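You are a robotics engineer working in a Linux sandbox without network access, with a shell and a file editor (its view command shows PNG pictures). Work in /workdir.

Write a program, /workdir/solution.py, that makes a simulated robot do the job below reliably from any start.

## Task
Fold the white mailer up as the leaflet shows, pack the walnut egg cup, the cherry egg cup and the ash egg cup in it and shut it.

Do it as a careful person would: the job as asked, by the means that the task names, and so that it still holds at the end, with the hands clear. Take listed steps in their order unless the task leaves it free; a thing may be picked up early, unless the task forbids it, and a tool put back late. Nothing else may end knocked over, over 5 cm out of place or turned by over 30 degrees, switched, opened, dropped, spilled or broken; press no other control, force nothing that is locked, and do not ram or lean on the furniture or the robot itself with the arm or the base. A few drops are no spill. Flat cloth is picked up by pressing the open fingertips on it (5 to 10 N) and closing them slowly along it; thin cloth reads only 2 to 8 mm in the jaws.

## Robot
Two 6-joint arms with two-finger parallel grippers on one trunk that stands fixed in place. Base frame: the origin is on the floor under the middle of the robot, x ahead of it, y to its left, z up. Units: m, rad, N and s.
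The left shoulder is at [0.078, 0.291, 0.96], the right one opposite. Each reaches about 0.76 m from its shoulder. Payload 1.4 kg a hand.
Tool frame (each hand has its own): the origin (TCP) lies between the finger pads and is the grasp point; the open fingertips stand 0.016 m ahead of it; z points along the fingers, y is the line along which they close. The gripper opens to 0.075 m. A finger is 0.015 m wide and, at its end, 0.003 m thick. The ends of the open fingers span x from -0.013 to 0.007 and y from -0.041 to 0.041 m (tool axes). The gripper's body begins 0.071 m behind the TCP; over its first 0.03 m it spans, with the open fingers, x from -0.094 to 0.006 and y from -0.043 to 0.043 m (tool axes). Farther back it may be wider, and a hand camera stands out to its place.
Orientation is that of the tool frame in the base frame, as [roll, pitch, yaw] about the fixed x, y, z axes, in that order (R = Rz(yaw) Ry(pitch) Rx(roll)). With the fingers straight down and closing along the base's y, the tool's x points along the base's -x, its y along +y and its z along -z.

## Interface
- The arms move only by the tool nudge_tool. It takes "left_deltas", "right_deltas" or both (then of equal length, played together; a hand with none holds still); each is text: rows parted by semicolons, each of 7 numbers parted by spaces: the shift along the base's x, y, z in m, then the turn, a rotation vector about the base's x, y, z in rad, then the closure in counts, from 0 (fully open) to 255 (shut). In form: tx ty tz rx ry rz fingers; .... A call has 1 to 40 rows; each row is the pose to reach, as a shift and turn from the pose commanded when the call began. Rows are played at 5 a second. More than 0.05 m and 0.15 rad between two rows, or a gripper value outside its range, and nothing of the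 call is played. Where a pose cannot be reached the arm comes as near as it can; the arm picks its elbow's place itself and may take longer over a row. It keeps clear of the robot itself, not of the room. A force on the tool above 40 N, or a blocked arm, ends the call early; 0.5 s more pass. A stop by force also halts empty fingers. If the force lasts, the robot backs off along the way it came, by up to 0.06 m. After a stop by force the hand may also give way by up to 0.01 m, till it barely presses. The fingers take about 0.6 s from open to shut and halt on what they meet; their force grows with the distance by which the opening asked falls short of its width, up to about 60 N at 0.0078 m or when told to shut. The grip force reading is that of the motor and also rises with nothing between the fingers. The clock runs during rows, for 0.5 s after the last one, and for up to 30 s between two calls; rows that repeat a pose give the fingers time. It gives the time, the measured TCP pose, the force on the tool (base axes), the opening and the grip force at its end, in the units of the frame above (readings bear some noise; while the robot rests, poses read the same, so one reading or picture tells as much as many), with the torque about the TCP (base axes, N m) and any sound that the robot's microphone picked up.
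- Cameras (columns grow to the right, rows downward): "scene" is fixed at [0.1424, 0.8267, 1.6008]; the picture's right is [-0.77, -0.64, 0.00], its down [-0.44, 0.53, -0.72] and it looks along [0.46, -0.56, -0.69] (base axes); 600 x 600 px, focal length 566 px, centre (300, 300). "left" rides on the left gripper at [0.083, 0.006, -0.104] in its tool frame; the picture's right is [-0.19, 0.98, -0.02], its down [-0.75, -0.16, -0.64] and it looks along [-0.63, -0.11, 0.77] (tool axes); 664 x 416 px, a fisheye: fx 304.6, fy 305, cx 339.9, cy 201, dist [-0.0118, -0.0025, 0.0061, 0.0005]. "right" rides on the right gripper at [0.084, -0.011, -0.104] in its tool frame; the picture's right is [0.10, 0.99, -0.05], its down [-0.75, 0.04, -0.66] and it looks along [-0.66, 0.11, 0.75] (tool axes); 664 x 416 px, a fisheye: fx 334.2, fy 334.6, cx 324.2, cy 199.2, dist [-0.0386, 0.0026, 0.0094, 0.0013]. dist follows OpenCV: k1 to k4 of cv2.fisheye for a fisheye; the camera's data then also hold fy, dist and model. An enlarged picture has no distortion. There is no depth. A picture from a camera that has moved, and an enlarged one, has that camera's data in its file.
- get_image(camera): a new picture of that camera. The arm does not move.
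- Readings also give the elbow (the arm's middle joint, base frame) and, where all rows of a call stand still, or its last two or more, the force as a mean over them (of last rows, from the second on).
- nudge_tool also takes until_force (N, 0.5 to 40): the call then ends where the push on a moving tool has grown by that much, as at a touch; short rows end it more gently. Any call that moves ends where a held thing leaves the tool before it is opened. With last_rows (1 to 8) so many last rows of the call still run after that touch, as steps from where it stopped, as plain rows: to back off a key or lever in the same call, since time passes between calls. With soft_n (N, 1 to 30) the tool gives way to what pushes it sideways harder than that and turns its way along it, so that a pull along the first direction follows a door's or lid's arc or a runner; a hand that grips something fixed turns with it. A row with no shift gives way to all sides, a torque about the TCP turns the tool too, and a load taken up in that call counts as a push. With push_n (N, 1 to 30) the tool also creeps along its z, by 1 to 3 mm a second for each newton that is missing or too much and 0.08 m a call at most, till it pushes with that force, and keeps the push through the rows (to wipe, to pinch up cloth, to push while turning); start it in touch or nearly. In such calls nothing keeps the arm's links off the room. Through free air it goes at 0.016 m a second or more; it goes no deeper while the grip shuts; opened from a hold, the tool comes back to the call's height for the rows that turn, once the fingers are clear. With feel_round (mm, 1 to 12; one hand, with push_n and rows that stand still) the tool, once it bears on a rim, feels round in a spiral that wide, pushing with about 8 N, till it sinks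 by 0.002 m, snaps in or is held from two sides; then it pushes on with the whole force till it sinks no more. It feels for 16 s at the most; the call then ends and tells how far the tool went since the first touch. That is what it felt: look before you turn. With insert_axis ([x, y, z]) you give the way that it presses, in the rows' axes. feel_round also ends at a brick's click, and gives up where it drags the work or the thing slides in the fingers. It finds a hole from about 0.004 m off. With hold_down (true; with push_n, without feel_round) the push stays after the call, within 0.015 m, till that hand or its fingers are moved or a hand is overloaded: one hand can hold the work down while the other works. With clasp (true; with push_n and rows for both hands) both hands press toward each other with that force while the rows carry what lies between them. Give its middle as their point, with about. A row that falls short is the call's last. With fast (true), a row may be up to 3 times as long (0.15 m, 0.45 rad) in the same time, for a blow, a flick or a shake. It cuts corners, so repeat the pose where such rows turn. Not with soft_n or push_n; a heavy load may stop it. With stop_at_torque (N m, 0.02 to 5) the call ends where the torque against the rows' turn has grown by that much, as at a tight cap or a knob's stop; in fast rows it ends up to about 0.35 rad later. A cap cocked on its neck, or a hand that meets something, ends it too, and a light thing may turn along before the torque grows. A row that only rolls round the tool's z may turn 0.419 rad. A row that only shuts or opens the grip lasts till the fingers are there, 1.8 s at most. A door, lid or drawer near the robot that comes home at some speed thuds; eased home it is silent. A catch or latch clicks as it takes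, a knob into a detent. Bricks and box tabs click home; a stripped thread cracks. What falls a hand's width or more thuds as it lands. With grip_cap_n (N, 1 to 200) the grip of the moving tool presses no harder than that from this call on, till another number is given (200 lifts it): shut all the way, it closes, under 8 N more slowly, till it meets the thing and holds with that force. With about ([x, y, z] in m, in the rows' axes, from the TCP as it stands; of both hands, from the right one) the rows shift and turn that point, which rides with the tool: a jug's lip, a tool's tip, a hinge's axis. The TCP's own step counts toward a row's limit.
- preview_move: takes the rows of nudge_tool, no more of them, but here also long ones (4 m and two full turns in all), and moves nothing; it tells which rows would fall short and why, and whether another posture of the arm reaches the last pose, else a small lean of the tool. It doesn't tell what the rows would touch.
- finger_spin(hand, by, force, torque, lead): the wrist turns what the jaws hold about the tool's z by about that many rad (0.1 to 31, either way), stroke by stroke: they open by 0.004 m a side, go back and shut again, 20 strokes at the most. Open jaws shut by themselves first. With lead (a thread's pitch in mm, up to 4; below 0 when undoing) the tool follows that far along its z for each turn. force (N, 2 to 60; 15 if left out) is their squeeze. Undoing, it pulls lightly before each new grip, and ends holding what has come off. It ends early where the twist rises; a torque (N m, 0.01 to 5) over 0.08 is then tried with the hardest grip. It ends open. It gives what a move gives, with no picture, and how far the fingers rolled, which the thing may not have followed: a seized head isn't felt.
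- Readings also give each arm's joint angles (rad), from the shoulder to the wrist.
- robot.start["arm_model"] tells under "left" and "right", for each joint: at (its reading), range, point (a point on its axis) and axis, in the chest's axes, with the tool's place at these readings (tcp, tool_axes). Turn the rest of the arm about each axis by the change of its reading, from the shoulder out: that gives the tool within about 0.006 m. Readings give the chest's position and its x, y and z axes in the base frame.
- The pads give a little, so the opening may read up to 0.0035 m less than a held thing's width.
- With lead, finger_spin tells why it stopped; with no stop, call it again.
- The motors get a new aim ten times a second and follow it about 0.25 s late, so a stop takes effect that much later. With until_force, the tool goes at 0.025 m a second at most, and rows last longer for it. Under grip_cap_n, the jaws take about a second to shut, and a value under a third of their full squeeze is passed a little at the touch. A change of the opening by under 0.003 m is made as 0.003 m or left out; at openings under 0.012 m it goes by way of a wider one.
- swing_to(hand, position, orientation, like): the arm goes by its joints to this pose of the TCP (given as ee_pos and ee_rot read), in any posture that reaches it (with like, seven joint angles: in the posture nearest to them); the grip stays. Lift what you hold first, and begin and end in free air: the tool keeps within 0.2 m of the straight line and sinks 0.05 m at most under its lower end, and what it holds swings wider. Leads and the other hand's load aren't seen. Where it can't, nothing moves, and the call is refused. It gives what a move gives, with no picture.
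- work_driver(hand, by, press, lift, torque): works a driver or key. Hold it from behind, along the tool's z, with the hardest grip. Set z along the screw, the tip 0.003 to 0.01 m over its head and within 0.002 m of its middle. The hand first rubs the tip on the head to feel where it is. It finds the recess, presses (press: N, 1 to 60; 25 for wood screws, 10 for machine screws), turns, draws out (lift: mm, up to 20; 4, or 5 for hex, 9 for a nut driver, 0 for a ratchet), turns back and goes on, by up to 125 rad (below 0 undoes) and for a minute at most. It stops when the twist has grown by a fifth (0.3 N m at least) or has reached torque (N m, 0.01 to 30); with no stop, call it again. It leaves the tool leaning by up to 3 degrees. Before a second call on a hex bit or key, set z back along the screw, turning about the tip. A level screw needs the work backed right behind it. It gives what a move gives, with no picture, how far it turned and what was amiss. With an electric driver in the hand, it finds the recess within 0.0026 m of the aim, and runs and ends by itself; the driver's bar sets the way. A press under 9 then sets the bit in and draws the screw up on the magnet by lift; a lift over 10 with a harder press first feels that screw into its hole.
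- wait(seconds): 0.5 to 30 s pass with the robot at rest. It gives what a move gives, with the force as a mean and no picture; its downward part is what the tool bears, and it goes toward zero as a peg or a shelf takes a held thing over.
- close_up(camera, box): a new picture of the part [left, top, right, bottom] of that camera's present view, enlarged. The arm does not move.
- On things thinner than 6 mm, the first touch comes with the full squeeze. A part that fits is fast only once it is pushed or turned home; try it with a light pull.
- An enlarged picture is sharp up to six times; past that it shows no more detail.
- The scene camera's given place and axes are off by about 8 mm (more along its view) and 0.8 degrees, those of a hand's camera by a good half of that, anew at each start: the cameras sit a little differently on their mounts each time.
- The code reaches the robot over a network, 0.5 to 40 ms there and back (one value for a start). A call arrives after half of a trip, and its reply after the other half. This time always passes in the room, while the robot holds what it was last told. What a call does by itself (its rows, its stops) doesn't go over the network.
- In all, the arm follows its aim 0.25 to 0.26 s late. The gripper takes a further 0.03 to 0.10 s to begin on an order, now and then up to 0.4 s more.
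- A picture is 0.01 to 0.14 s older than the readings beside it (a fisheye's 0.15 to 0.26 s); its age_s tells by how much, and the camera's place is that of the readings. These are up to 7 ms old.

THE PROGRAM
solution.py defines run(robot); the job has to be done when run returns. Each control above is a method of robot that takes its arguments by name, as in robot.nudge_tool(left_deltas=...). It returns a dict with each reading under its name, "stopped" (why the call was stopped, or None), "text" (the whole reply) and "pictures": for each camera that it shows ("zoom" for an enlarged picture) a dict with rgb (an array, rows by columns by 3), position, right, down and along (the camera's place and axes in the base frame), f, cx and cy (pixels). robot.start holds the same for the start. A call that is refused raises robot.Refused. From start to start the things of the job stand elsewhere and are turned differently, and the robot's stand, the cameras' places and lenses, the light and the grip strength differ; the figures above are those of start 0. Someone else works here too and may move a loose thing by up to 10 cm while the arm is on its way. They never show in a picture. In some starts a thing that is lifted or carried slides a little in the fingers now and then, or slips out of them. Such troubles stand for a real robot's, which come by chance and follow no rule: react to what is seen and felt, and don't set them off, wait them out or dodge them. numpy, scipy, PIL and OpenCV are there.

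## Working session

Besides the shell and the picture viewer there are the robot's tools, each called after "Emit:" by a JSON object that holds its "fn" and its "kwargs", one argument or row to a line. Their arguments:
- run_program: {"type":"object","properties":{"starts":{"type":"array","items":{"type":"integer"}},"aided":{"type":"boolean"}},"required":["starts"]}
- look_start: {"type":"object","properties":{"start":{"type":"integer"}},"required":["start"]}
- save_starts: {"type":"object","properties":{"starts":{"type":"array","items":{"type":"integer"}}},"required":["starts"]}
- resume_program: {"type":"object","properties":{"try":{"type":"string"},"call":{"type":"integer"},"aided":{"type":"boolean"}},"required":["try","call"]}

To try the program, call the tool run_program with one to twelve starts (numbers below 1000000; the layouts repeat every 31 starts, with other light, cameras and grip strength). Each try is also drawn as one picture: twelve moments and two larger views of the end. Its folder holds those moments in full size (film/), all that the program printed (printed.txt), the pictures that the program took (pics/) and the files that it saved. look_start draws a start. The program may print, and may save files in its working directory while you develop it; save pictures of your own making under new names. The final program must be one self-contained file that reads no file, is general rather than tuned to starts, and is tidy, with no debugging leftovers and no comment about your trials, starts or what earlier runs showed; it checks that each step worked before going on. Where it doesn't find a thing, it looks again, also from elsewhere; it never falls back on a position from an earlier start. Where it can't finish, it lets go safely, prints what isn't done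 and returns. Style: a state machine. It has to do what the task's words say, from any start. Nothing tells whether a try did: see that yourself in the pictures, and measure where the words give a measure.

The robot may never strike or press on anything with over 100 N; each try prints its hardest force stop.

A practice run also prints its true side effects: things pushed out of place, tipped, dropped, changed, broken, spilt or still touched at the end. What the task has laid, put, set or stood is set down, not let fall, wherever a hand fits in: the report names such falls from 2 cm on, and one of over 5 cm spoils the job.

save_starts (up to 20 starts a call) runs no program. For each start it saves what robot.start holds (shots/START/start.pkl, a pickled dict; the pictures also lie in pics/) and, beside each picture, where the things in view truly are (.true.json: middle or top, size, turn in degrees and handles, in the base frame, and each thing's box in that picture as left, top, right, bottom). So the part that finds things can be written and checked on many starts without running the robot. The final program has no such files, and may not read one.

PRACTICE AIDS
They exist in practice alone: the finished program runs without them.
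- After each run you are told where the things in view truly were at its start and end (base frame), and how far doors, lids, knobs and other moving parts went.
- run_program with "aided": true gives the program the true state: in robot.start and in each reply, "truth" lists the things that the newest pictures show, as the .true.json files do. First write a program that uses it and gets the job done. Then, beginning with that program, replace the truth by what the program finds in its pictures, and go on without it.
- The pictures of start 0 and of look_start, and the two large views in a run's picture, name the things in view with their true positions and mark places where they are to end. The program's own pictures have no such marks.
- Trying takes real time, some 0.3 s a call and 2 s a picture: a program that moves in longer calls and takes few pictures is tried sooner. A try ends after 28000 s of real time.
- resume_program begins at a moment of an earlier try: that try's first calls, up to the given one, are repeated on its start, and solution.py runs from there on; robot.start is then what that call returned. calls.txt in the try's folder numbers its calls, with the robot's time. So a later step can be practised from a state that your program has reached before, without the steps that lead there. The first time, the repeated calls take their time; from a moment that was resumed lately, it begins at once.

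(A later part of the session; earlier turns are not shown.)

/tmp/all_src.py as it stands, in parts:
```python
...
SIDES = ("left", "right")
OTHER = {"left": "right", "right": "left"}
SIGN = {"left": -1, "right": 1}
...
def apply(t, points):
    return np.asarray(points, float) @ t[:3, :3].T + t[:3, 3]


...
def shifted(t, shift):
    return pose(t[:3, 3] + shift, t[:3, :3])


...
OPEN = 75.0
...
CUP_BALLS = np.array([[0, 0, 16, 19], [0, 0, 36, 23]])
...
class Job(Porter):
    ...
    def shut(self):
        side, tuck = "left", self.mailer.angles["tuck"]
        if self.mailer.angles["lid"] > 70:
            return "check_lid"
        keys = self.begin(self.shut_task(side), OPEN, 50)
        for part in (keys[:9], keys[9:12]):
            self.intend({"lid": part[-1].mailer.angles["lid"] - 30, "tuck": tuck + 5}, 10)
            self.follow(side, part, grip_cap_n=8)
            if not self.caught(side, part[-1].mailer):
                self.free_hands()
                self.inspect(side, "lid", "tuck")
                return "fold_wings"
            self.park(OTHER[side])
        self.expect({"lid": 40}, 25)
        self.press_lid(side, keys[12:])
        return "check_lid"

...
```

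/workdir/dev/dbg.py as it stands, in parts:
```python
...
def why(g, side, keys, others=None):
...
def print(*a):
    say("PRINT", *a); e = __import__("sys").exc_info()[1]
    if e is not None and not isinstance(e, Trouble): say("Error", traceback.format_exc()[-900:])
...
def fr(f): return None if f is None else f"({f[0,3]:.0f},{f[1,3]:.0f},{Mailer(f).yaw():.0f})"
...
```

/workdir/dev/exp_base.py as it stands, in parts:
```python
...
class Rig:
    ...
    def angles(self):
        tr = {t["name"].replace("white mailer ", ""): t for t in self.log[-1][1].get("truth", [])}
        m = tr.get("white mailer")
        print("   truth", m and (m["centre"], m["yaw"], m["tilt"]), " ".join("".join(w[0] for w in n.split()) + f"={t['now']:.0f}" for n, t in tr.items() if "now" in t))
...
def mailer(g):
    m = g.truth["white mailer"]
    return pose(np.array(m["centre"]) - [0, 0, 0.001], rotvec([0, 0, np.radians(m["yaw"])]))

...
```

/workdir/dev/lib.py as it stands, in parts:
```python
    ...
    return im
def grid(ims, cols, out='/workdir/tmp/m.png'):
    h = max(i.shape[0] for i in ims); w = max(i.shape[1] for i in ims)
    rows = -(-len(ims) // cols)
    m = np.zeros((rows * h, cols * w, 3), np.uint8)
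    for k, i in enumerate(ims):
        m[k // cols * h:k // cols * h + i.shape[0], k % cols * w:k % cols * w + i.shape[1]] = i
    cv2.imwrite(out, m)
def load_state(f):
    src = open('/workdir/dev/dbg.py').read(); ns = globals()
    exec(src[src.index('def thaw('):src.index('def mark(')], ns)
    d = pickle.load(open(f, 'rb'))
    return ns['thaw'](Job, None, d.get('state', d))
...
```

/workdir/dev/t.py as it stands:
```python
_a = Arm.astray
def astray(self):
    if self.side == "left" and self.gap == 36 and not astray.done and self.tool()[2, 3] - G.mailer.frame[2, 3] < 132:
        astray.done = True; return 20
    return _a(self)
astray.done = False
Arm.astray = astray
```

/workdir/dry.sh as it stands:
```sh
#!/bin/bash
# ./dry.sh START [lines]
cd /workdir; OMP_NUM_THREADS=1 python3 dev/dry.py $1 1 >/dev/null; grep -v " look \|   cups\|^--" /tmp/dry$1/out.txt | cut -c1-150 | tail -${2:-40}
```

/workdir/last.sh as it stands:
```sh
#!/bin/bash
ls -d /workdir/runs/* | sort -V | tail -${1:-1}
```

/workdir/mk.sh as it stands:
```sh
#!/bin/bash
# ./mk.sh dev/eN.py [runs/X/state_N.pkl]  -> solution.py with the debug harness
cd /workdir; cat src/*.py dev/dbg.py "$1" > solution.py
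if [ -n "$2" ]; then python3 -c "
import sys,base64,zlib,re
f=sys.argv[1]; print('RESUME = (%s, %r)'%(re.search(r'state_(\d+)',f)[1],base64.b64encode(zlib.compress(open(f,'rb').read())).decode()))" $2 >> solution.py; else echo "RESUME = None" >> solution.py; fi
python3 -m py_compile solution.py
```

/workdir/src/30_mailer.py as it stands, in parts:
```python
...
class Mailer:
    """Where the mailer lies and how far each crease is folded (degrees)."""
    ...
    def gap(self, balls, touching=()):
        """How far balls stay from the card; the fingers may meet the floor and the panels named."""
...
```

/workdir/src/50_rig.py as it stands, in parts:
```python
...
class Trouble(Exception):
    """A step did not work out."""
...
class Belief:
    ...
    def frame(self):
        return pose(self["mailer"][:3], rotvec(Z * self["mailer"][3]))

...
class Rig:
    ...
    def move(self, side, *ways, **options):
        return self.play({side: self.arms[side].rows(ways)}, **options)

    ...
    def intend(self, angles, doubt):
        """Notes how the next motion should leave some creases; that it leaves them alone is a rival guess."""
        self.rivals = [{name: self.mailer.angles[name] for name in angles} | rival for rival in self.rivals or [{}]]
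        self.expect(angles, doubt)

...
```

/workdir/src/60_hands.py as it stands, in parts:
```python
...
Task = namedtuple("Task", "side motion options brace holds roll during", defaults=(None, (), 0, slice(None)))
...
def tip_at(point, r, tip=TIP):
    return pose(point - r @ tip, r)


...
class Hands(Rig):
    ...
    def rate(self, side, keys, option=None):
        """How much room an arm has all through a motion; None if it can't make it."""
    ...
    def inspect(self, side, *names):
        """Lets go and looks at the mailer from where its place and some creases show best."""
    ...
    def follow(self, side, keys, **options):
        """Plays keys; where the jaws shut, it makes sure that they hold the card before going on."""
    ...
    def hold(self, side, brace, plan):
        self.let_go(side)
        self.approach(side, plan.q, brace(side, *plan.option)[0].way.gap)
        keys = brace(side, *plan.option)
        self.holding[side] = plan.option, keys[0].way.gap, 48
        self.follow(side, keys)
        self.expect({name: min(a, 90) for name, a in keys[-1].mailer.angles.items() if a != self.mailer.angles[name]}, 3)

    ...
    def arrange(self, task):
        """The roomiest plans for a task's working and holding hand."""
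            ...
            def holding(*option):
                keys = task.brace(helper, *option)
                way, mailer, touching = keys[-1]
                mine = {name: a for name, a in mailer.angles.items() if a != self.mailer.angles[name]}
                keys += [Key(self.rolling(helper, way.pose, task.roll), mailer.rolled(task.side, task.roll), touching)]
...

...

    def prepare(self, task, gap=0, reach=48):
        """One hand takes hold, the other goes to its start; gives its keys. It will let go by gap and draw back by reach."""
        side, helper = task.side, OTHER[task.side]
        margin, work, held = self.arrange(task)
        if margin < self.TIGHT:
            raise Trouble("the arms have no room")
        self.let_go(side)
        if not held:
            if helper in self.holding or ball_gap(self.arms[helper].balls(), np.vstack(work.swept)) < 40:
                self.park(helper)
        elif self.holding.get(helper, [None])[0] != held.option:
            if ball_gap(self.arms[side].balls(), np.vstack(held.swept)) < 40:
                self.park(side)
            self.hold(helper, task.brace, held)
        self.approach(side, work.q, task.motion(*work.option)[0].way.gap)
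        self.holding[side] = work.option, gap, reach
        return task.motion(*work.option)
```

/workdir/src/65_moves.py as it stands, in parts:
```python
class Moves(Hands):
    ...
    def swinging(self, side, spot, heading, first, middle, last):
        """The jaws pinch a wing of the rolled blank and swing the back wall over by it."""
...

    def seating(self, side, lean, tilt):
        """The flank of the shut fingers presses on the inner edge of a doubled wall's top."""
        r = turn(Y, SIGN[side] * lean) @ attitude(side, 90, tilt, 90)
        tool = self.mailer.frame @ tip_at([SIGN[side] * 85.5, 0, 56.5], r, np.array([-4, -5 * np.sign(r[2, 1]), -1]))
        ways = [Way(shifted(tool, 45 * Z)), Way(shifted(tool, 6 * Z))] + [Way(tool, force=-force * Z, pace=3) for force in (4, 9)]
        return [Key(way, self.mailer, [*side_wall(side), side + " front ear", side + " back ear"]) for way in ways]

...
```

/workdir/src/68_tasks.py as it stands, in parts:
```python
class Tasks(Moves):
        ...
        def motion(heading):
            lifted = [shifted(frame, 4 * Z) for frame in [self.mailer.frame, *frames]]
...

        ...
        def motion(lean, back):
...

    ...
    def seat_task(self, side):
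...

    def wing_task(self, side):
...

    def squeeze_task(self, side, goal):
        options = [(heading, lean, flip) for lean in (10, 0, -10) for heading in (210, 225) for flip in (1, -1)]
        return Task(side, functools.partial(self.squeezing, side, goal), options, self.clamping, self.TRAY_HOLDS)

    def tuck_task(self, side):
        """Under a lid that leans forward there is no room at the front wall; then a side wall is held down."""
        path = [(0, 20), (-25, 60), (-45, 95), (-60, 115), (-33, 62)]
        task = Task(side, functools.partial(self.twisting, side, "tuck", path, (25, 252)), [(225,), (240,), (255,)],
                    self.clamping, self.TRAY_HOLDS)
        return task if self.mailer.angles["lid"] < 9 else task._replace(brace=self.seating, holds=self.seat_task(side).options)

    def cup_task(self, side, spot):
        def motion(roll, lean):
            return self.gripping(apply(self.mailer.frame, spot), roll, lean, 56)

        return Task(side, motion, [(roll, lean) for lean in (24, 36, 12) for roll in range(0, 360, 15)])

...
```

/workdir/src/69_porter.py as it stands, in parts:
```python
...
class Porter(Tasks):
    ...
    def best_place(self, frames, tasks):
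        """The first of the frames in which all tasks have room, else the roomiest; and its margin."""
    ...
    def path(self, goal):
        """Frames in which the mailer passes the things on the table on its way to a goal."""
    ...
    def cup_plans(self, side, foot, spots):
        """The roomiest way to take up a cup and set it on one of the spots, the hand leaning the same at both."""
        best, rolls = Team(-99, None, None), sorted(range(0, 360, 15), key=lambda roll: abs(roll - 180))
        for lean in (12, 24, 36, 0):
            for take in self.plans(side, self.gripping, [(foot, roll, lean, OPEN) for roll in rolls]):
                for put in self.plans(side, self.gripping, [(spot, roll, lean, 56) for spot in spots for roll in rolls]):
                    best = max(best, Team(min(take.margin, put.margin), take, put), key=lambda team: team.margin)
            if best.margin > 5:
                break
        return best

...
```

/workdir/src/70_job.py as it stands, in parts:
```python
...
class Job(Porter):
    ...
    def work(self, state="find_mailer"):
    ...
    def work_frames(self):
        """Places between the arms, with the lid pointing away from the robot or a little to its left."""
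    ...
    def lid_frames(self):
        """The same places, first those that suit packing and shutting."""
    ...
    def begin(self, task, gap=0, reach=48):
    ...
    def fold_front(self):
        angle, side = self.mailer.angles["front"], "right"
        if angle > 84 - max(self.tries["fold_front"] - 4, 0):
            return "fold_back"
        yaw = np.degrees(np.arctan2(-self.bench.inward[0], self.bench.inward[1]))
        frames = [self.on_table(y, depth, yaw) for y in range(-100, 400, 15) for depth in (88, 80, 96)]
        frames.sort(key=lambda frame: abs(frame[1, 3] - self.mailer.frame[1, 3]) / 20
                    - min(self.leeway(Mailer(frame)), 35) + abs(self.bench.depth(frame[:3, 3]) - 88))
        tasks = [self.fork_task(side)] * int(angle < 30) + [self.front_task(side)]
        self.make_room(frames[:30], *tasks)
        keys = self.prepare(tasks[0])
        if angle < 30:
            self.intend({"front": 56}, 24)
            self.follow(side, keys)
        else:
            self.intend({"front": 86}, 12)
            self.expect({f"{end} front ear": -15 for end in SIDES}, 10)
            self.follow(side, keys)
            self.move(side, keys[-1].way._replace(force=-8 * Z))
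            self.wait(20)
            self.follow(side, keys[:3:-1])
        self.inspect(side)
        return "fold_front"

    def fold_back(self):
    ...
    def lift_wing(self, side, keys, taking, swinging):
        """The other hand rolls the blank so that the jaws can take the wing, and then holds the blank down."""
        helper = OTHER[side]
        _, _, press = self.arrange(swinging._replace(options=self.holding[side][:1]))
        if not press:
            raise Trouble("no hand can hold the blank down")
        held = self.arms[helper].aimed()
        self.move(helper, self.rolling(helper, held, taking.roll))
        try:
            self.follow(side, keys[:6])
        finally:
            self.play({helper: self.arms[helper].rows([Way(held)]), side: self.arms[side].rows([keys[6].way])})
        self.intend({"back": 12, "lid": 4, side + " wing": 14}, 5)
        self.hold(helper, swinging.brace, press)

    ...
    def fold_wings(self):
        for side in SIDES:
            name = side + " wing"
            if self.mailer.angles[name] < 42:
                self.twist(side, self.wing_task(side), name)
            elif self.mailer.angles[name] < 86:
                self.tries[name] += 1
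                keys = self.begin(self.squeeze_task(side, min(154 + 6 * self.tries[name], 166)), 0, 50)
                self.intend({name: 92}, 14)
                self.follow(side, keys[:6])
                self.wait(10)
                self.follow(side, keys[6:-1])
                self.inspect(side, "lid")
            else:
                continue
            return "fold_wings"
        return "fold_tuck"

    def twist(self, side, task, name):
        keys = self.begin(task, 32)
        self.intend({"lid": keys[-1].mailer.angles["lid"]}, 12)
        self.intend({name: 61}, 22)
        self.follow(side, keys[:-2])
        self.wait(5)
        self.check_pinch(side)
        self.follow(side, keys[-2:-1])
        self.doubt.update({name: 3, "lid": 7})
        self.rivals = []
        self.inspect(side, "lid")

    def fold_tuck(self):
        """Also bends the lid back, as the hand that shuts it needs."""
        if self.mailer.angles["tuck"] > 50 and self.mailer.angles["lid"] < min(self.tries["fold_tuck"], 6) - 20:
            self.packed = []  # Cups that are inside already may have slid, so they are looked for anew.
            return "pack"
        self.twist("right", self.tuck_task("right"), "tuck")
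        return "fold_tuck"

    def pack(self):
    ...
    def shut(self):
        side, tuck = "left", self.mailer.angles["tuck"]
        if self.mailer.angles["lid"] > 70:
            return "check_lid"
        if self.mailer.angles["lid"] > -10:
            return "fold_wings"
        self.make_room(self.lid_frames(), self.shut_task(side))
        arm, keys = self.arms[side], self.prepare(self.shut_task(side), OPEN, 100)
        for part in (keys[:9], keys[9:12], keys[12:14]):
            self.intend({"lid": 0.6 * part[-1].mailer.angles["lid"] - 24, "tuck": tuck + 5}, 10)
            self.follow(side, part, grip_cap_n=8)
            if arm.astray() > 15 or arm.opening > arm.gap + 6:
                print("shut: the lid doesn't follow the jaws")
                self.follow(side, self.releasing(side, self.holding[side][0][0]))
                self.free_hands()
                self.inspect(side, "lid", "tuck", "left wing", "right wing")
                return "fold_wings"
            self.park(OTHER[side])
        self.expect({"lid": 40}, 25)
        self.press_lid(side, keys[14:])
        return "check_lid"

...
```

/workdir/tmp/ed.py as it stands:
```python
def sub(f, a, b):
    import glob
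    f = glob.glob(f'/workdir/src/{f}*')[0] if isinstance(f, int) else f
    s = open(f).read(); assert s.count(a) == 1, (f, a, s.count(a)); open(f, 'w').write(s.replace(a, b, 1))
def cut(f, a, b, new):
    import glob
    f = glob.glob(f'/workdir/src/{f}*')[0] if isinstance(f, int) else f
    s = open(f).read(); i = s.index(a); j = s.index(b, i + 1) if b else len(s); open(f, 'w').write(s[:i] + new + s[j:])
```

```bash
cd /workdir && cat > tmp/e3.py <<'E'
import sys; sys.path.insert(0,'/workdir/tmp')
from ed import *
sub(65,"def seating(self, side, lean, tilt):","def seating(self, side, lean, tilt, y=0):")
sub(65,"tip_at([SIGN[side] * 85.5, 0, 56.5]","tip_at([SIGN[side] * 85.5, y, 56.5]")
E
python3 tmp/e3.py; cat > tmp/b10.py <<'E'
import sys; sys.path.insert(0,'/workdir/dev')
from lib import *
g=load_state('/workdir/runs/078_start75/state_554.pkl'); A=g.mailer.angles
F=g.work_frames()
H={'seat':(g.seating,[(l,t,-40) for l in (52,60) for t in (15,30)]),
   'front':(g.clamping,[("front",{"front":94},(x,-95),h,-1,7) for x,h in ((70,135),(70,150),(60,160))]),
   'side':(g.clamping,[("left outer",{},(120,-35),h,1,8) for h in (120,135,150)])}
for lid in (5,12,21,32,45,56):
  for f in (g.belief.frame(),F[0],F[2]):
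    g.mailer=Mailer(f,A|{'lid':lid,'tuck':75})
    t=g.tuck_task('right'); w=g.arrange(t._replace(brace=None))
    print(lid,fr(f),'work',round(w.margin),w.work and w.work.option,*[f"{n} {(r:=g.arrange(t._replace(brace=b,holds=h))).margin:.0f} {r.held and r.held.option[-4:]}" for n,(b,h) in H.items()], '' if w.work else why(g,'right',t.motion(225))[:60])
E
OMP_NUM_THREADS=1 python3 tmp/b10.py
```

```text
5 (396,-2,-60) work 12 (225,) seat -99 None front -2 ((70, -95), 150, -1, 7) side -99 None 
5 (378,40,-90) work 12 (225,) seat 9 (52, 15, -40) front -2 ((70, -95), 150, -1, 7) side -99 None 
5 (398,40,-90) work 12 (225,) seat 9 (52, 15, -40) front -2 ((70, -95), 150, -1, 7) side -1 ((120, -35), 150, 1, 8) 
12 (396,-2,-60) work 11 (225,) seat -99 None front -2 ((70, -95), 150, -1, 7) side -99 None 
12 (378,40,-90) work 11 (225,) seat 9 (52, 15, -40) front -2 ((70, -95), 150, -1, 7) side -99 None 
12 (398,40,-90) work 11 (225,) seat 9 (52, 15, -40) front -2 ((70, -95), 150, -1, 7) side -99 None 
21 (396,-2,-60) work 11 (225,) seat -99 None front -2 ((70, -95), 150, -1, 7) side -99 None 
21 (378,40,-90) work 11 (225,) seat 8 (60, 15, -40) front -2 ((70, -95), 150, -1, 7) side -99 None 
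21 (398,40,-90) work 11 (225,) seat 8 (60, 15, -40) front -2 ((70, -95), 150, -1, 7) side -99 None 
32 (396,-2,-60) work 12 (225,) seat -99 None front -2 ((70, -95), 150, -1, 7) side -99 None 
32 (378,40,-90) work 12 (225,) seat -1 (60, 15, -40) front -2 ((70, -95), 150, -1, 7) side -99 None 
32 (398,40,-90) work 12 (225,) seat -1 (60, 15, -40) front -2 ((70, -95), 150, -1, 7) side -99 None 
45 (396,-2,-60) work 13 (225,) seat -99 None front -99 None side -99 None 
45 (378,40,-90) work -99 None seat -99 None front -99 None side -99 None j3:2!, plat -4, plat -4, plat -4, card 26, card 26, card 20,
45 (398,40,-90) work -1 (255,) seat -3 (52, 30, -40) front -99 None side -99 None 
56 (396,-2,-60) work -99 None seat -99 None front -99 None side -99 None j3:-6!, j3:-9!, j3:-9!, j3:-9!, card 26, card 26, card 20, c
56 (378,40,-90) work -99 None seat -99 None front -99 None side -99 None j3:-25!, j3:-14!, j3:-14!, j3:-14!, card 26, card 26, card 2
56 (398,40,-90) work -99 None seat -99 None front -99 None side -99 None j3:-22!, j3:-12!, j3:-12!, j3:-12!, card 26, card 26, card 2
```

```bash
cd /workdir && cat > tmp/b10.py <<'E'
import sys; sys.path.insert(0,'/workdir/dev')
from lib import *
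g=load_state('/workdir/runs/078_start75/state_554.pkl'); A=g.mailer.angles
F=g.work_frames()
H={'seat':(g.seating,[(l,t,-48) for l in (52,60) for t in (15,30)]),
   'front':(g.clamping,[("front",{"front":94},(x,-95),h,-1,7) for x,h in ((45,135),(50,150),(58,145),(45,160))])}
path = [(0, 20), (-25, 60), (-45, 95), (-60, 115), (-33, 62)]
for lid in (12,21,32,45,56):
  for f in (g.belief.frame(),F[0],F[17]):
    g.mailer=Mailer(f,A|{'lid':lid,'tuck':72})
    t=g.tuck_task('right')._replace(motion=functools.partial(g.twisting,'right','tuck',path),options=[((25,252),225),((55,264),200),((60,266),180),((60,266),165)]); w=g.arrange(t._replace(brace=None))
    print(lid,fr(f),'work',round(w.margin),w.work and w.work.option,*[f"{n} {(r:=g.arrange(t._replace(brace=b,holds=h))).margin:.0f} {r.held and r.held.option[-4:-2]}" for n,(b,h) in H.items()], '' if w.work else why(g,'right',t.motion((60,266),180))[:90])
E
OMP_NUM_THREADS=1 python3 tmp/b10.py
```

```text
12 (396,-2,-60) work 12 ((25, 252), 225) seat -99 None front -99 None 
12 (378,40,-90) work 12 ((25, 252), 225) seat 2 (60,) front -99 None 
12 (423,40,-62) work 11 ((25, 252), 225) seat -1 (52,) front -99 None 
21 (396,-2,-60) work 11 ((25, 252), 225) seat -99 None front -99 None 
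21 (378,40,-90) work 11 ((25, 252), 225) seat 2 (60,) front -99 None 
21 (423,40,-62) work 11 ((25, 252), 225) seat -1 (52,) front -99 None 
32 (396,-2,-60) work 11 ((25, 252), 225) seat -99 None front -99 None 
32 (378,40,-90) work 11 ((25, 252), 225) seat 2 (60,) front -99 None 
32 (423,40,-62) work 11 ((25, 252), 225) seat -1 (52,) front -99 None 
45 (396,-2,-60) work 12 ((25, 252), 225) seat -99 None front -99 None 
45 (378,40,-90) work -99 None seat -99 None front -99 None j3:-34!, j3:-29!, j3:-29!, j3:-29!, card 26, card 26, card 5, card -2, card 25, card 36
45 (423,40,-62) work 11 ((25, 252), 225) seat -1 (52,) front -99 None 
56 (396,-2,-60) work -99 None seat -99 None front -99 None j3:-35!, j3:-30!, j3:-30!, j3:-30!, j3:-67!, j3:-80!, j3:-76!, j3:-73!, j3:-79!, j3:-79!
56 (378,40,-90) work -99 None seat -99 None front -99 None j3:-43!, j3:-38!, j3:-38!, j3:-38!, card 26, card 26, card 5, card -2, card 25, card 36
56 (423,40,-62) work -99 None seat -99 None front -99 None j3:-40!, j3:-35!, j3:-35!, j3:-35!, j3:-78!, j3:-80!, j3:-76!, j3:-74!, j3:-79!, j3:-79!
```

```bash
cd /workdir && cat > tmp/e3.py <<'E'
import sys; sys.path.insert(0,'/workdir/tmp')
from ed import *
sub(68,'''        return task if self.mailer.angles["lid"] < 9 else task._replace(brace=self.seating, holds=self.seat_task(side).options)''',
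'''        presses = list(itertools.product((52, 60), (15, 30), (-40, -48)))
        return task if self.mailer.angles["lid"] < 9 else task._replace(brace=self.seating, holds=presses)''')
E
python3 tmp/e3.py; echo > dev/t.py; ./mk.sh dev/t.py runs/078_start75/state_554.pkl; head -3 runs/078_start75/calls.txt; tail -1 runs/078_start75/calls.txt
```

```text
1 0.1 s get_image
2 14.3 s nudge_tool
3 19.9 s nudge_tool
581 1956.8 s nudge_tool
```

Emit:
{"fn": "resume_program", "kwargs": {
  "try": "078_start75",
  "call": 554,
  "aided": true
}}

```text
start 75: the program ran to its end; ended at 1943 s after 25 calls; force stops 0; side effects: none; picture: runs/079_start75/film.png
truly, at the start (base frame, m): white mailer middle [0.41, 0.018, 0.746], turned -72.0 degrees; walnut egg cup middle [0.436, -0.306, 0.768], turned -77.0 degrees; white mailer inside top [0.414, 0.019, 0.747], turned -72.0 degrees; cherry egg cup middle [0.31, -0.228, 0.768], turned -109.0 degrees; ash egg cup middle [0.39, -0.217, 0.768], turned -77.0 degrees; white mailer front wall middle [0.329, -0.008, 0.746], turned to 0.0 degrees (shut 90.0, open 0.0); white mailer left front ear middle [0.295, 0.101, 0.746], turned to -0.0 degrees (shut 90.0, open 0.0); white mailer left outer wall middle [0.374, 0.13, 0.746], turned to 0.0 degrees (shut 90.0, open 0.0); white mailer left wall top middle [0.365, 0.158, 0.746], turned to 0.0 degrees (shut 90.0, open 0.0); white mailer left inner wall middle [0.356, 0.186, 0.746], turned to 0.0 degrees (shut 90.0, open 0.0); white mailer right front ear middle [0.365, -0.116, 0.746], turned to -0.0 degrees (shut 90.0, open 0.0); white mailer right outer wall middle [0.446, -0.094, 0.746], turned to 0.0 degrees (shut 90.0, open 0.0); white mailer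 left back ear middle [0.455, 0.152, 0.746], turned to 0.0 degrees (shut 90.0, open 0.0); white mailer back wall middle [0.491, 0.044, 0.746], turned to -0.0 degrees (shut 90.0, open 0.0); white mailer right inner wall middle [0.464, -0.15, 0.746], turned to 0.0 degrees (shut 90.0, open 0.0); white mailer right wall top middle [0.455, -0.122, 0.746], turned to 0.0 degrees (shut 90.0, open 0.0)
truly, at the end (base frame, m): white mailer middle [0.397, -0.003, 0.746], turned -60.0 degrees; walnut egg cup middle [0.412, 0.013, 0.77], turned -63.0 degrees; white mailer inside top [0.401, -0.001, 0.747], turned -60.0 degrees; cherry egg cup middle [0.383, 0.061, 0.77], turned -117.0 degrees; ash egg cup middle [0.422, -0.048, 0.77], turned 29.0 degrees
truly, parts that move: white mailer front wall turns from 90 (shut) to 0 (open) degrees: 0 at the start, 0 to 91.4 on the way, 90.6 at the end; white mailer left front ear turns from 90 (shut) to 0 (open) degrees: -0 at the start, -0 to -0 on the way, -0 at the end; white mailer left outer wall turns from 90 (shut) to 0 (open) degrees: 0 at the start, 0 to 89.5 on the way, 89.5 at the end; white mailer left wall top turns from 90 (shut) to 0 (open) degrees: 0 at the start, 0 to 88.3 on the way, 88.3 at the end; white mailer left inner wall turns from 90 (shut) to 0 (open) degrees: 0 at the start, 0 to 90.9 on the way, 90.9 at the end; white mailer right front ear turns from 90 (shut) to 0 (open) degrees: -0 at the start, -0 to 89.5 on the way, 89.5 at the end; white mailer right outer wall turns from 90 (shut) to 0 (open) degrees: 0 at the start, 0 to 89.5 on the way, 89.5 at the end; white mailer left back ear turns from 90 (shut) to 0 (open) degrees: 0 at the start, 0 to 0 on the way, 0 at the end
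```

```bash
cd /workdir && cut -c1-170 $(./last.sh)/out.txt | head -70
```

```text
-- fold_tuck 554
  best_place 7 (378,40,-90) 0s
PRINT fold_tuck: no hand can carry the mailer
[555] look s 0.91x265 0.1s box=[397  -3 746],-60,0 est=[394.2  -1.2 748.1],-60.1  rw=90/87
[558] look r 0.81x821 0.3s box=[397  -3 746],-60,0 est=[393.6   0.2 748.1],-60.3  tuck=79/78 rw=90/90
[560] look r 0.85x706 0.1s box=[397  -3 746],-60,0 est=[393.3  -0.2 748. ],-60.0 
  search_cups [] true [412  13 770] [383  61 770] [422 -48 770] edge 274,-4.5 0s
-- fold_tuck 560
  best_place 7 (378,40,-90) 1s
PRINT fold_tuck: no hand can carry the mailer
[561] look s 0.82x324 0.2s box=[397  -3 746],-60,0 est=[394.3  -0.9 748.1],-60.0 
[564] look r 0.86x612 0.1s box=[397  -3 746],-60,0 est=[394.7  -0.7 748.1],-59.9  lw=88/85
  search_cups [] true [412  13 770] [383  61 770] [422 -48 770] edge 274,-4.5 0s
-- fold_tuck 564
  best_place 6 (378,40,-90) 1s
PRINT fold_tuck: no hand can carry the mailer
[565] look s 0.86x311 0.1s box=[397  -3 746],-60,0 est=[394.7  -0.7 748.1],-59.9  lw=88/85
[568] look r 0.83x839 0.3s box=[397  -3 746],-60,0 est=[392.6   0.3 748.1],-60.1  lw=88/85
  search_cups [] true [412  13 770] [383  61 770] [422 -48 770] edge 274,-4.5 0s
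-- fold_tuck 568
  best_place 6 (378,40,-90) 1s
PRINT fold_tuck: no hand can carry the mailer
[569] look s 0.89x482 0.1s box=[397  -3 746],-60,0 est=[394.   -1.  748.1],-60.0 
[572] look r 0.79x655 1.1s box=[397  -3 746],-60,0 est=[395.2  -1.1 748. ],-60.3  lw=88/85
[574] look r 0.81x777 0.3s box=[397  -3 746],-60,0 est=[393.1   0.1 748. ],-60.0  lw=88/84
  search_cups [] true [412  13 770] [383  61 770] [422 -48 770] edge 274,-4.5 0s
-- fold_tuck 574
  best_place 6 (378,40,-90) 1s
PRINT fold_tuck: no hand can carry the mailer
[575] look s 0.88x472 0.1s box=[397  -3 746],-60,0 est=[394.1  -0.9 748. ],-60.1 
[578] look r 0.87x675 0.1s box=[397  -3 746],-60,0 est=[393.2  -0.5 748. ],-60.3  lw=88/86
  search_cups [] true [412  13 770] [383  61 770] [422 -48 770] edge 274,-4.5 0s
-- fold_tuck 578
  best_place 6 (378,40,-90) 1s
PRINT fold_tuck: no hand can carry the mailer
PRINT Not done: fold tuck, pack, shut, check lid, leave
=== MARK end call 579
```

```bash
cd /workdir && cat > tmp/e3.py <<'E'
import sys; sys.path.insert(0,'/workdir/tmp')
from ed import *
sub(65,"def seating(self, side, lean, tilt, y=0):","def seating(self, side, lean, tilt):")
sub(65,"tip_at([SIGN[side] * 85.5, y, 56.5]","tip_at([SIGN[side] * 85.5, 0, 56.5]")
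cut(68,'''        """Under a lid that leans''','''    def cup_task''','''        path = [(0, 20), (-25, 60), (-45, 95), (-60, 115), (-33, 62)]
        return Task(side, functools.partial(self.twisting, side, "tuck", path, (25, 252)), [(225,), (240,), (255,)],
                    self.clamping, self.TRAY_HOLDS)

''')
cut(70,'''    def twist(self''','''        self.intend({"lid": keys[-1]''','''    def twist(self, side, keys, name):
''')
sub(70,"self.twist(side, self.wing_task(side), name)","self.twist(side, self.begin(self.wing_task(side), 32), name)")
sub(70,'''        self.twist("right", self.tuck_task("right"), "tuck")
        return "fold_tuck"
''','''        task = self.tuck_task("right")
        self.twist("right", self.begin(task, 32) if self.mailer.angles["lid"] < 7 else self.raise_lid(task), "tuck")
        return "fold_tuck"

    def raise_lid(self, task):
        """A lid that leans forward is led upright before the other hand has room to take hold; gives the keys that remain."""
        keys = self.begin(task._replace(brace=None), 32)
        self.follow(task.side, keys[:4])
        self.move(task.side, keys[4].way._replace(force=-2 * Z))
        self.intend({name: keys[4].mailer.angles[name] for name in ("lid", "tuck")}, 8)
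        self.join(task)
        return keys[4:]
''')
sub(70,'''        _, _, press = self.arrange(swinging._replace(options=self.holding[side][:1]))
        if not press:
            raise Trouble("no hand can hold the blank down")
''','''        press = self.later_hold(swinging)
''')
sub(70,'''        self.join(task)
''','''        self.hold(OTHER[task.side], task.brace, self.later_hold(task))
''')
sub(60,'''    def prepare(self''','''    def later_hold(self, task):
        """The plan for the holding hand once the working hand has begun."""
        held = self.arrange(task._replace(options=self.holding[task.side][:1])).held
        if not held:
            raise Trouble("no hand can hold the mailer")
        return held

    def prepare(self''')
sub(70,'''        if self.mailer.angles["lid"] > -10:
            return "fold_wings"''','''        if self.mailer.angles["lid"] > -10:
            return "fold_tuck"''')
sub(70,'''                self.inspect(side, "lid", "tuck", "left wing", "right wing")
                return "fold_wings"''','''                self.inspect(side, "lid", "tuck")
                return "fold_tuck"''')
sub(70,'''            self.inspect(side)
            return "fold_wings"
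        if self.mailer.angles["lid"] > 89''','''            self.inspect(side)
            return "shut"
        if self.mailer.angles["lid"] > 89''')
E
python3 tmp/e3.py; cat > tmp/b10.py <<'E'
import sys; sys.path.insert(0,'/workdir/dev')
from lib import *
for f in ('078_start75/state_554.pkl','073_start74/state_371.pkl'):
  g=load_state('/workdir/runs/'+f); A=g.mailer.angles; g.cups=[]
  F=g.lid_frames()[0]
  for lid in (10,21,35,45,0):
    g.mailer=Mailer(F,A|{'lid':lid,'tuck':78}); t=g.tuck_task('right')
    print(lid,fr(F),round(g.arrange(t._replace(brace=None)).margin),round(g.arrange(t).margin),end='; ')
  g.mailer=Mailer(F,A|{'lid':-30,'tuck':61,'left wing':80,'right wing':80})
  for s in SIDES:
    m,f=g.best_place([g.mailer.frame]+g.work_frames(),[g.squeeze_task(s,166)]); print(s,m,fr(f))
E
OMP_NUM_THREADS=1 python3 tmp/b10.py
```

```text
10 (400,0,-62) 11 -99; 21 (400,0,-62) 11 -99; 35 (400,0,-62) 12 -99; 45 (400,0,-62) 13 -99; 0 (400,0,-62) 13 13; left 12.557682953051685 (400,0,-62)
right 5.0 (365,80,-90)
10 (472,0,-62) 17 -99; 21 (472,0,-62) 18 -99; 35 (472,0,-62) 19 -99; 45 (472,0,-62) 20 -99; 0 (472,0,-62) 18 8; left 12.558839569582393 (472,0,-62)
right -3.0 None
```

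```bash
cd /workdir && cat > tmp/b10.py <<'E'
import sys; sys.path.insert(0,'/workdir/dev')
from lib import *
for f in ('078_start75/state_554.pkl','073_start74/state_371.pkl'):
  g=load_state('/workdir/runs/'+f); A=g.mailer.angles; g.cups=[]
  for F in (g.lid_frames()[0],g.work_frames()[0]):
    g.mailer=Mailer(F,A|{'lid':-30,'tuck':61,'left wing':80,'right wing':80})
    t=g.squeeze_task('right',166)
    print(fr(F),why(g,'right',t.motion(210,10,1))[:70],'//',why(g,'right',t.motion(225,0,1))[:70])
    print([(o,round(p.margin)) for o in itertools.product((195,210,225,240),(25,10,0,-10,-25),(1,-1)) if (p:=g.rate('right',t.motion(*o)))])
E
OMP_NUM_THREADS=1 python3 tmp/b10.py; ./mk.sh dev/t.py runs/078_start75/state_554.pkl; awk '/MARK pack/,/MARK shut/' runs/073_start73/out.txt | head -22 | cut -c1-150 | grep -v cups
```

```text
(400,0,-62) j3:-51!, j3:-49!, j3:-49!, j3:-48!, j3:-47!, j3:-46!, j3:-48!, j3:-48! // j3:-37!, j3:-34!, j3:-34!, j3:-34!, j3:-33!, j3:-31!, j3:-33!, j3:-34!
[]
(378,40,-90) j3:-30!, j3:-24!, j3:-22!, j3:-21!, j2:-21!, j2:-21!, j2:-21!, j2:-21! // j2:-21!, j2:-21!, j2:-21!, j2:-21!, j2:-21!, j2:-21!, j2:-21!, j2:-21!
[((195, -10, 1), 15), ((195, -25, 1), 14), ((210, -25, 1), 5), ((225, -25, 1), -1)]
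(472,0,-62) j3:-50!, j3:-48!, j3:-48!, j3:-48!, j3:-47!, j3:-46!, j3:-47!, j3:-48! // j3:-35!, j3:-33!, j3:-33!, j3:-33!, j3:-32!, j3:-31!, j3:-32!, j3:-33!
[]
(447,40,-90) j3:-29!, j3:-24!, j3:-22!, j3:-21!, j2:-21!, j2:-21!, j2:-21!, j3:-21! // j2:-21!, j2:-21!, j2:-21!, j2:-21!, j2:-21!, j2:-21!, j2:-21!, j2:-21!
[((195, -10, 1), 17), ((195, -25, 1), 14), ((210, -25, 1), 5)]
=== MARK pack t=0 real=1678 call 360
  best_place 8 (406,40,-62) 1s
[365] look r 0.72x390 1.0s box=[363  59 749],-90,0 est=[362.1  58.1 747.6],-89.7  tuck=?/59
  carry right (406,40,-62) 27s
[370] look r 0.83x487 0.2s box=[405  40 749],-61,0 est=[407.4  37.2 747.6],-61.4  lid=-28/-28
[384] look r 0.77x521 1.2s box=[405  40 749],-61,0 est=[409.7  37.8 747.5],-61.6 
  move_cup -> [[541, -398], [-3, 9]] true [ 367 -390  770] [411  46 772] [ 534 -391  770] 29s
-- pack 387
[397] look r 0.82x183 0.2s box=[405  40 749],-61,0 est=[405.4  35.9 747.7],-61.5 
  move_cup -> [[541, -398], [-3, 9], [-53, -12]] true [374  79 772] [406  54 772] [ 534 -391  770] 31s
-- pack 400
[410] look r FAILED 0.9s box=[400  48 749],-61,0 est=[405.4  35.9 747.7],-61.5 
[411] look l FAILED 0.2s box=[400  48 749],-61,0 est=[405.4  35.9 747.7],-61.5 
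[412] look s 0.85x306 0.1s box=[400  48 749],-61,0 est=[402.   43.2 747.9],-61.0  lw=?/90
  move_cup -> [[-3, 9], [-53, -12], [54, -1]] true [374  79 772] [406  54 772] [420   7 772] 35s
-- pack 415
```

Emit:
{"fn": "resume_program", "kwargs": {
  "try": "078_start75",
  "call": 554,
  "aided": true
}}

```text
start 75: the program ran to its end; ended at 2272 s after 109 calls; force stops 0; side effects: none; picture: runs/080_start75/film.png
truly, at the start (base frame, m): white mailer middle [0.41, 0.018, 0.746], turned -72.0 degrees; walnut egg cup middle [0.436, -0.306, 0.768], turned -77.0 degrees; white mailer inside top [0.414, 0.019, 0.747], turned -72.0 degrees; cherry egg cup middle [0.31, -0.228, 0.768], turned -109.0 degrees; ash egg cup middle [0.39, -0.217, 0.768], turned -77.0 degrees; white mailer front wall middle [0.329, -0.008, 0.746], turned to 0.0 degrees (shut 90.0, open 0.0); white mailer left front ear middle [0.295, 0.101, 0.746], turned to -0.0 degrees (shut 90.0, open 0.0); white mailer left outer wall middle [0.374, 0.13, 0.746], turned to 0.0 degrees (shut 90.0, open 0.0); white mailer left wall top middle [0.365, 0.158, 0.746], turned to 0.0 degrees (shut 90.0, open 0.0); white mailer left inner wall middle [0.356, 0.186, 0.746], turned to 0.0 degrees (shut 90.0, open 0.0); white mailer right front ear middle [0.365, -0.116, 0.746], turned to -0.0 degrees (shut 90.0, open 0.0); white mailer right outer wall middle [0.446, -0.094, 0.746], turned to 0.0 degrees (shut 90.0, open 0.0); white mailer left back ear middle [0.455, 0.152, 0.746], turned to 0.0 degrees (shut 90.0, open 0.0); white mailer back wall middle [0.491, 0.044, 0.746], turned to -0.0 degrees (shut 90.0, open 0.0); white mailer right inner wall middle [0.464, -0.15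, 0.746], turned to 0.0 degrees (shut 90.0, open 0.0); white mailer right wall top middle [0.455, -0.122, 0.746], turned to 0.0 degrees (shut 90.0, open 0.0)
truly, at the end (base frame, m): white mailer middle [0.419, -0.047, 0.746], turned -62.0 degrees; ash egg cup middle [0.445, -0.097, 0.77], turned 22.0 degrees
truly, parts that move: white mailer front wall turns from 90 (shut) to 0 (open) degrees: 0 at the start, 0 to 91.4 on the way, 89.2 at the end; white mailer left front ear turns from 90 (shut) to 0 (open) degrees: -0 at the start, -0 to 89.5 on the way, 89.5 at the end; white mailer left outer wall turns from 90 (shut) to 0 (open) degrees: 0 at the start, 0 to 90.6 on the way, 89.5 at the end; white mailer left wall top turns from 90 (shut) to 0 (open) degrees: 0 at the start, 0 to 88.3 on the way, 88.2 at the end; white mailer left inner wall turns from 90 (shut) to 0 (open) degrees: 0 at the start, 0 to 91 on the way, 91 at the end; white mailer right front ear turns from 90 (shut) to 0 (open) degrees: -0 at the start, -0 to 89.5 on the way, 89.5 at the end; white mailer right outer wall turns from 90 (shut) to 0 (open) degrees: 0 at the start, 0 to 89.5 on the way, 89.5 at the end; white mailer left back ear turns from 90 (shut) to 0 (open) degrees: 0 at the start, 0 to 89.5 on the way, 89.5 at the end
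```

```bash
cd /workdir && cut -c1-150 $(./last.sh)/out.txt | head -50
```

```text
-- fold_tuck 554
[560] look r 0.84x597 0.3s box=[397  -3 746],-60,0 est=[391.6  -2.2 747.9],-60.0 
[565] look l FAILED 5.0s box=[409   4 757],-60,10 est=[391.6  -2.2 747.9],-60.0  lid=24/0~8 tuck=47/60~8
[566] look r FAILED 5.1s box=[409   4 757],-60,10 est=[391.6  -2.2 747.9],-60.0  lid=24/0~8 tuck=47/60~8
[567] look s 0.68x142 2.7s box=[409   4 757],-60,10 est=[388.3  -3.8 747.9],-59.8  lid=24/-1 tuck=47/60
PRINT fold_tuck: no card is in the left jaws
[571] look s 0.74x157 5.2s box=[404 -29 746],-63,0 est=[401.9 -27.7 747.9],-62.9  lid=13/12 tuck=54/91
[577] look r 0.83x612 2.6s box=[392 -59 746],-60,0 est=[384.7 -55.9 748. ],-59.8  lid=20/19 tuck=63/63
  search_cups [] true [415 -37 770] [385  10 770] [ 422 -103  770] edge 274,-4.5 0s
-- fold_tuck 577
[579] look r 0.81x614 0.2s box=[392 -59 746],-60,0 est=[387.7 -57.2 747.9],-59.8  rw=90/89
[587] look l 0.87x322 0.6s box=[398 -56 747],-61,0 est=[392.2 -57.4 747.7],-60.3  lid=6/4 tuck=56/63~8
PRINT fold_tuck: no card is in the left jaws
[591] look s 0.87x94 1.6s box=[413 -53 746],-62,0 est=[391.9 -57.5 747.7],-62.0  lid=12/3 tuck=62/70
[598] look r 0.82x539 1.1s box=[413 -53 746],-62,0 est=[405.5 -50.7 748. ],-62.0  lid=12/11 tuck=62/62
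[600] look r 0.84x604 0.3s box=[413 -53 746],-62,0 est=[407.6 -52.3 748. ],-62.2  rw=90/91
  search_cups [] true [434 -34 770] [412  13 770] [ 438 -103  770] edge 274,-4.5 0s
-- fold_tuck 600
[602] look r 0.82x449 0.2s box=[413 -53 746],-62,0 est=[409.6 -53.1 748. ],-62.2 
[610] look l 0.72x487 3.8s box=[417 -51 752],-63,5 est=[413.5 -51.3 747.9],-61.2  lid=12/9 tuck=54/62~8
[618] look r 0.78x543 1.5s box=[417 -48 748],-62,1 est=[416.2 -47.7 747.8],-62.2  lid=?/-26
[620] look r 0.84x536 0.7s box=[417 -48 748],-62,1 est=[414.8 -48.4 747.9],-61.9  rw=?/89
-- fold_tuck 620
=== MARK pack t=0 real=307 call 620
   cups 622 [0.8, 0.77, 0.34, 0.29]
   cups 624 [0.54, 0.46, 0.42, 0.41]
  search_cups [[410, 24]] true [439 -27 771] [416  19 771] [443 -97 771] edge 274,-4.5 40s
PRINT pack: an egg cup is out of reach
[626] look s 0.87x125 0.1s box=[417 -47 746],-62,0 est=[415.  -45.5 747.9],-61.6  lid=-24/-26 tuck=62/62
[631] look r 0.86x539 0.1s box=[417 -47 746],-62,0 est=[414.2 -45.8 747.8],-61.7  tuck=62/60 lw=?/89
   cups 633 [0.39, 0.38, 0.33, 0.32]
   cups 636 [0.77, 0.3, 0.28, 0.27]
  search_cups [] true [438 -27 770] [416  19 770] [442 -97 770] edge 274,-4.5 9s
-- pack 636
  search_cups [] true [438 -27 770] [416  19 770] [442 -97 770] edge 274,-4.5 0s
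[638] look r 0.82x688 0.3s box=[417 -47 746],-62,0 est=[414.2 -45.9 747.8],-61.8  rw=90/91
[641] look r 0.82x586 0.3s box=[417 -47 746],-62,0 est=[413.2 -45.7 747.9],-61.6  tuck=62/63 rw=90/89
=== MARK shut t=0 real=378 call 641
[645] look r 0.79x492 0.2s box=[417 -47 746],-62,0 est=[413.5 -45.1 747.9],-62.0 
[649] look l 0.84x332 0.2s box=[420 -45 746],-62,0 est=[416. -46. 748.],-62.1  lid=-24/-24
   astray 3 o=35
   astray 6 o=35
   astray 5 o=35
=== MARK check_lid t=2254 real=484 call 658
[661] look l 0.91x599 0.1s box=[419 -47 746],-62,0 est=[415.4 -45.7 748. ],-61.6  front=89/90 lid=91/93 tuck=89/90
=== MARK leave t=0 real=488 call 661
PRINT The mailer is folded, packed and shut.
=== MARK end call 663
```

```bash
cd /workdir && cat > tmp/e3.py <<'E'
import sys; sys.path.insert(0,'/workdir/tmp')
from ed import *
sub(65,"def seating(self, side, lean, tilt):","def seating(self, side, lean, tilt, y=0):")
sub(65,"tip_at([SIGN[side] * 85.5, 0, 56.5]","tip_at([SIGN[side] * 85.5, y, 56.5]")
sub(69,"[(foot, roll, lean, OPEN) for roll in rolls]","[(foot, roll, lean, OPEN if self.mailer.gap(CUP_BALLS + [*foot, 0]) > 15 else 54)\n                                                         for roll in rolls]")
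sub(68,"for heading in (210, 225) for flip in (1, -1)]","for heading in (210, 225, 195) for flip in (1, -1)]")
E
python3 tmp/e3.py; cat > tmp/b10.py <<'E'
import sys; sys.path.insert(0,'/workdir/dev')
from lib import *
for f in ('078_start75/state_554.pkl','073_start74/state_371.pkl'):
  g=load_state('/workdir/runs/'+f); A=g.mailer.angles; g.cups=[]
  for F in (g.lid_frames()[0],shifted(g.lid_frames()[0],[-25,-15,0])):
   for lid in (10,21,35):
    g.mailer=Mailer(F,A|{'lid':lid,'tuck':78}); t=g.tuck_task('right')
    r=g.arrange(t._replace(brace=g.seating,holds=list(itertools.product((52,60,45),(15,0,-15),(-42,)))))
    print(lid,fr(F),round(r.margin),r.held and r.held.option, why(g,'left',g.seating('left',52,0,-42)))
g=load_state('/workdir/runs/080_start75/state_636.pkl'); print(g.packed)
for u,v in ((-64,15),(-64,-10),(63,0),(-50,-33),(0,-33)):
    g.packed=[p for p in g.CUP_SPOTS if abs(p[0]-u)>30]
    sp=[p for p in g.CUP_SPOTS if abs(p[0]-u)<30]
    print(u,v,[round(g.cup_plans(s,apply(g.mailer.frame,[u,v,0]),[apply(g.mailer.frame,sp[0])]).margin) for s in SIDES])
E
OMP_NUM_THREADS=1 python3 tmp/b10.py
```

```text
10 (400,0,-62) 6 (45, 0, -42) card 11, card 7, card 6, card 6
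21 (400,0,-62) 2 (52, 0, -42) card 4, card 7, card 6, card 6
35 (400,0,-62) -3 (52, 0, -42) card -3, card 4, card 4, card 4
10 (375,-15,-62) 3 (52, -15, -42) plat 9, plat -9, plat -9, plat -9
21 (375,-15,-62) 0 (60, -15, -42) card 4, plat -9, plat -9, plat -9
35 (375,-15,-62) -99 None card -3, plat -9, plat -9, plat -9
10 (472,0,-62) 7 (45, 15, -42) card 17, card 7, card 6, card 6
21 (472,0,-62) 7 (45, 15, -42) card 9, card 7, card 6, card 6
35 (472,0,-62) -1 (60, 15, -42) card -3, card 7, card 6, card 6
10 (447,-15,-62) 7 (45, 15, -42) card 17, card 7, card 6, card 6
21 (447,-15,-62) 7 (45, 15, -42) card 9, card 7, card 6, card 6
35 (447,-15,-62) -1 (60, 15, -42) card -3, card 7, card 6, card 6
[array([-7.4 , 27.85,  0.  ]), array([55.63, -0.07,  0.  ]), array([-57.36,  29.72,   0.  ])]
-64 15 [1, -2]
-64 -10 [7, -2]
63 0 [-99, -99]
-50 -33 [-1, -2]
0 -33 [-1, -99]
```

```bash
cd /workdir && wc -l src/*.py && cat mk.sh && cat dryall.sh && cat sum.sh && ls runs | tail -8
```

```text
    94 src/10_geom.py
   131 src/20_chain.py
   168 src/30_mailer.py
   289 src/40_view.py
   120 src/45_bench.py
   372 src/50_rig.py
   251 src/60_hands.py
   169 src/65_moves.py
   106 src/68_tasks.py
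   235 src/69_porter.py
   414 src/70_job.py
     2 src/90_run.py
  2351 total
#!/bin/bash
# ./mk.sh dev/eN.py [runs/X/state_N.pkl]  -> solution.py with the debug harness
cd /workdir; cat src/*.py dev/dbg.py "$1" > solution.py
if [ -n "$2" ]; then python3 -c "
import sys,base64,zlib,re
f=sys.argv[1]; print('RESUME = (%s, %r)'%(re.search(r'state_(\d+)',f)[1],base64.b64encode(zlib.compress(open(f,'rb').read())).decode()))" $2 >> solution.py; else echo "RESUME = None" >> solution.py; fi
python3 -m py_compile solution.py
#!/bin/bash
cd /workdir; S=${@:-$(seq 0 15)}; echo $S | tr ' ' '\n' | xargs -P2 -I{} sh -c './dry.sh {} 100 > tmp/d{}.txt'
for s in $S; do echo "$s: $(grep -o 'edge [^ ]*' tmp/d$s.txt | head -1| cut -c6-) d$(grep -c drag_plans tmp/d$s.txt) $(grep best_place tmp/d$s.txt | grep -v None| awk '{printf "%s%s ", $2, $3}') $(grep PRINT tmp/d$s.txt | grep -v "is folded" | head -1 | cut -c7-60) $(grep Error tmp/d$s.txt) $(tail -1 tmp/d$s.txt | cut -c19-)"; done
#!/bin/bash
cd /workdir; date; for d in runs/$1_start*; do echo "== $d"; grep -a "MARK\|PRINT\|Error" $d/out.txt | cut -c1-80 | sed 's/=== MARK//; s/t=0 //; s/ call//; s/PRINT//; /end/!s/real=[0-9]* //; s/fold_//' | tr '\n' ';'; echo; done
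073_start76
074_start68
075_start68
076_start68
077_start75
078_start75
079_start75
080_start75
```

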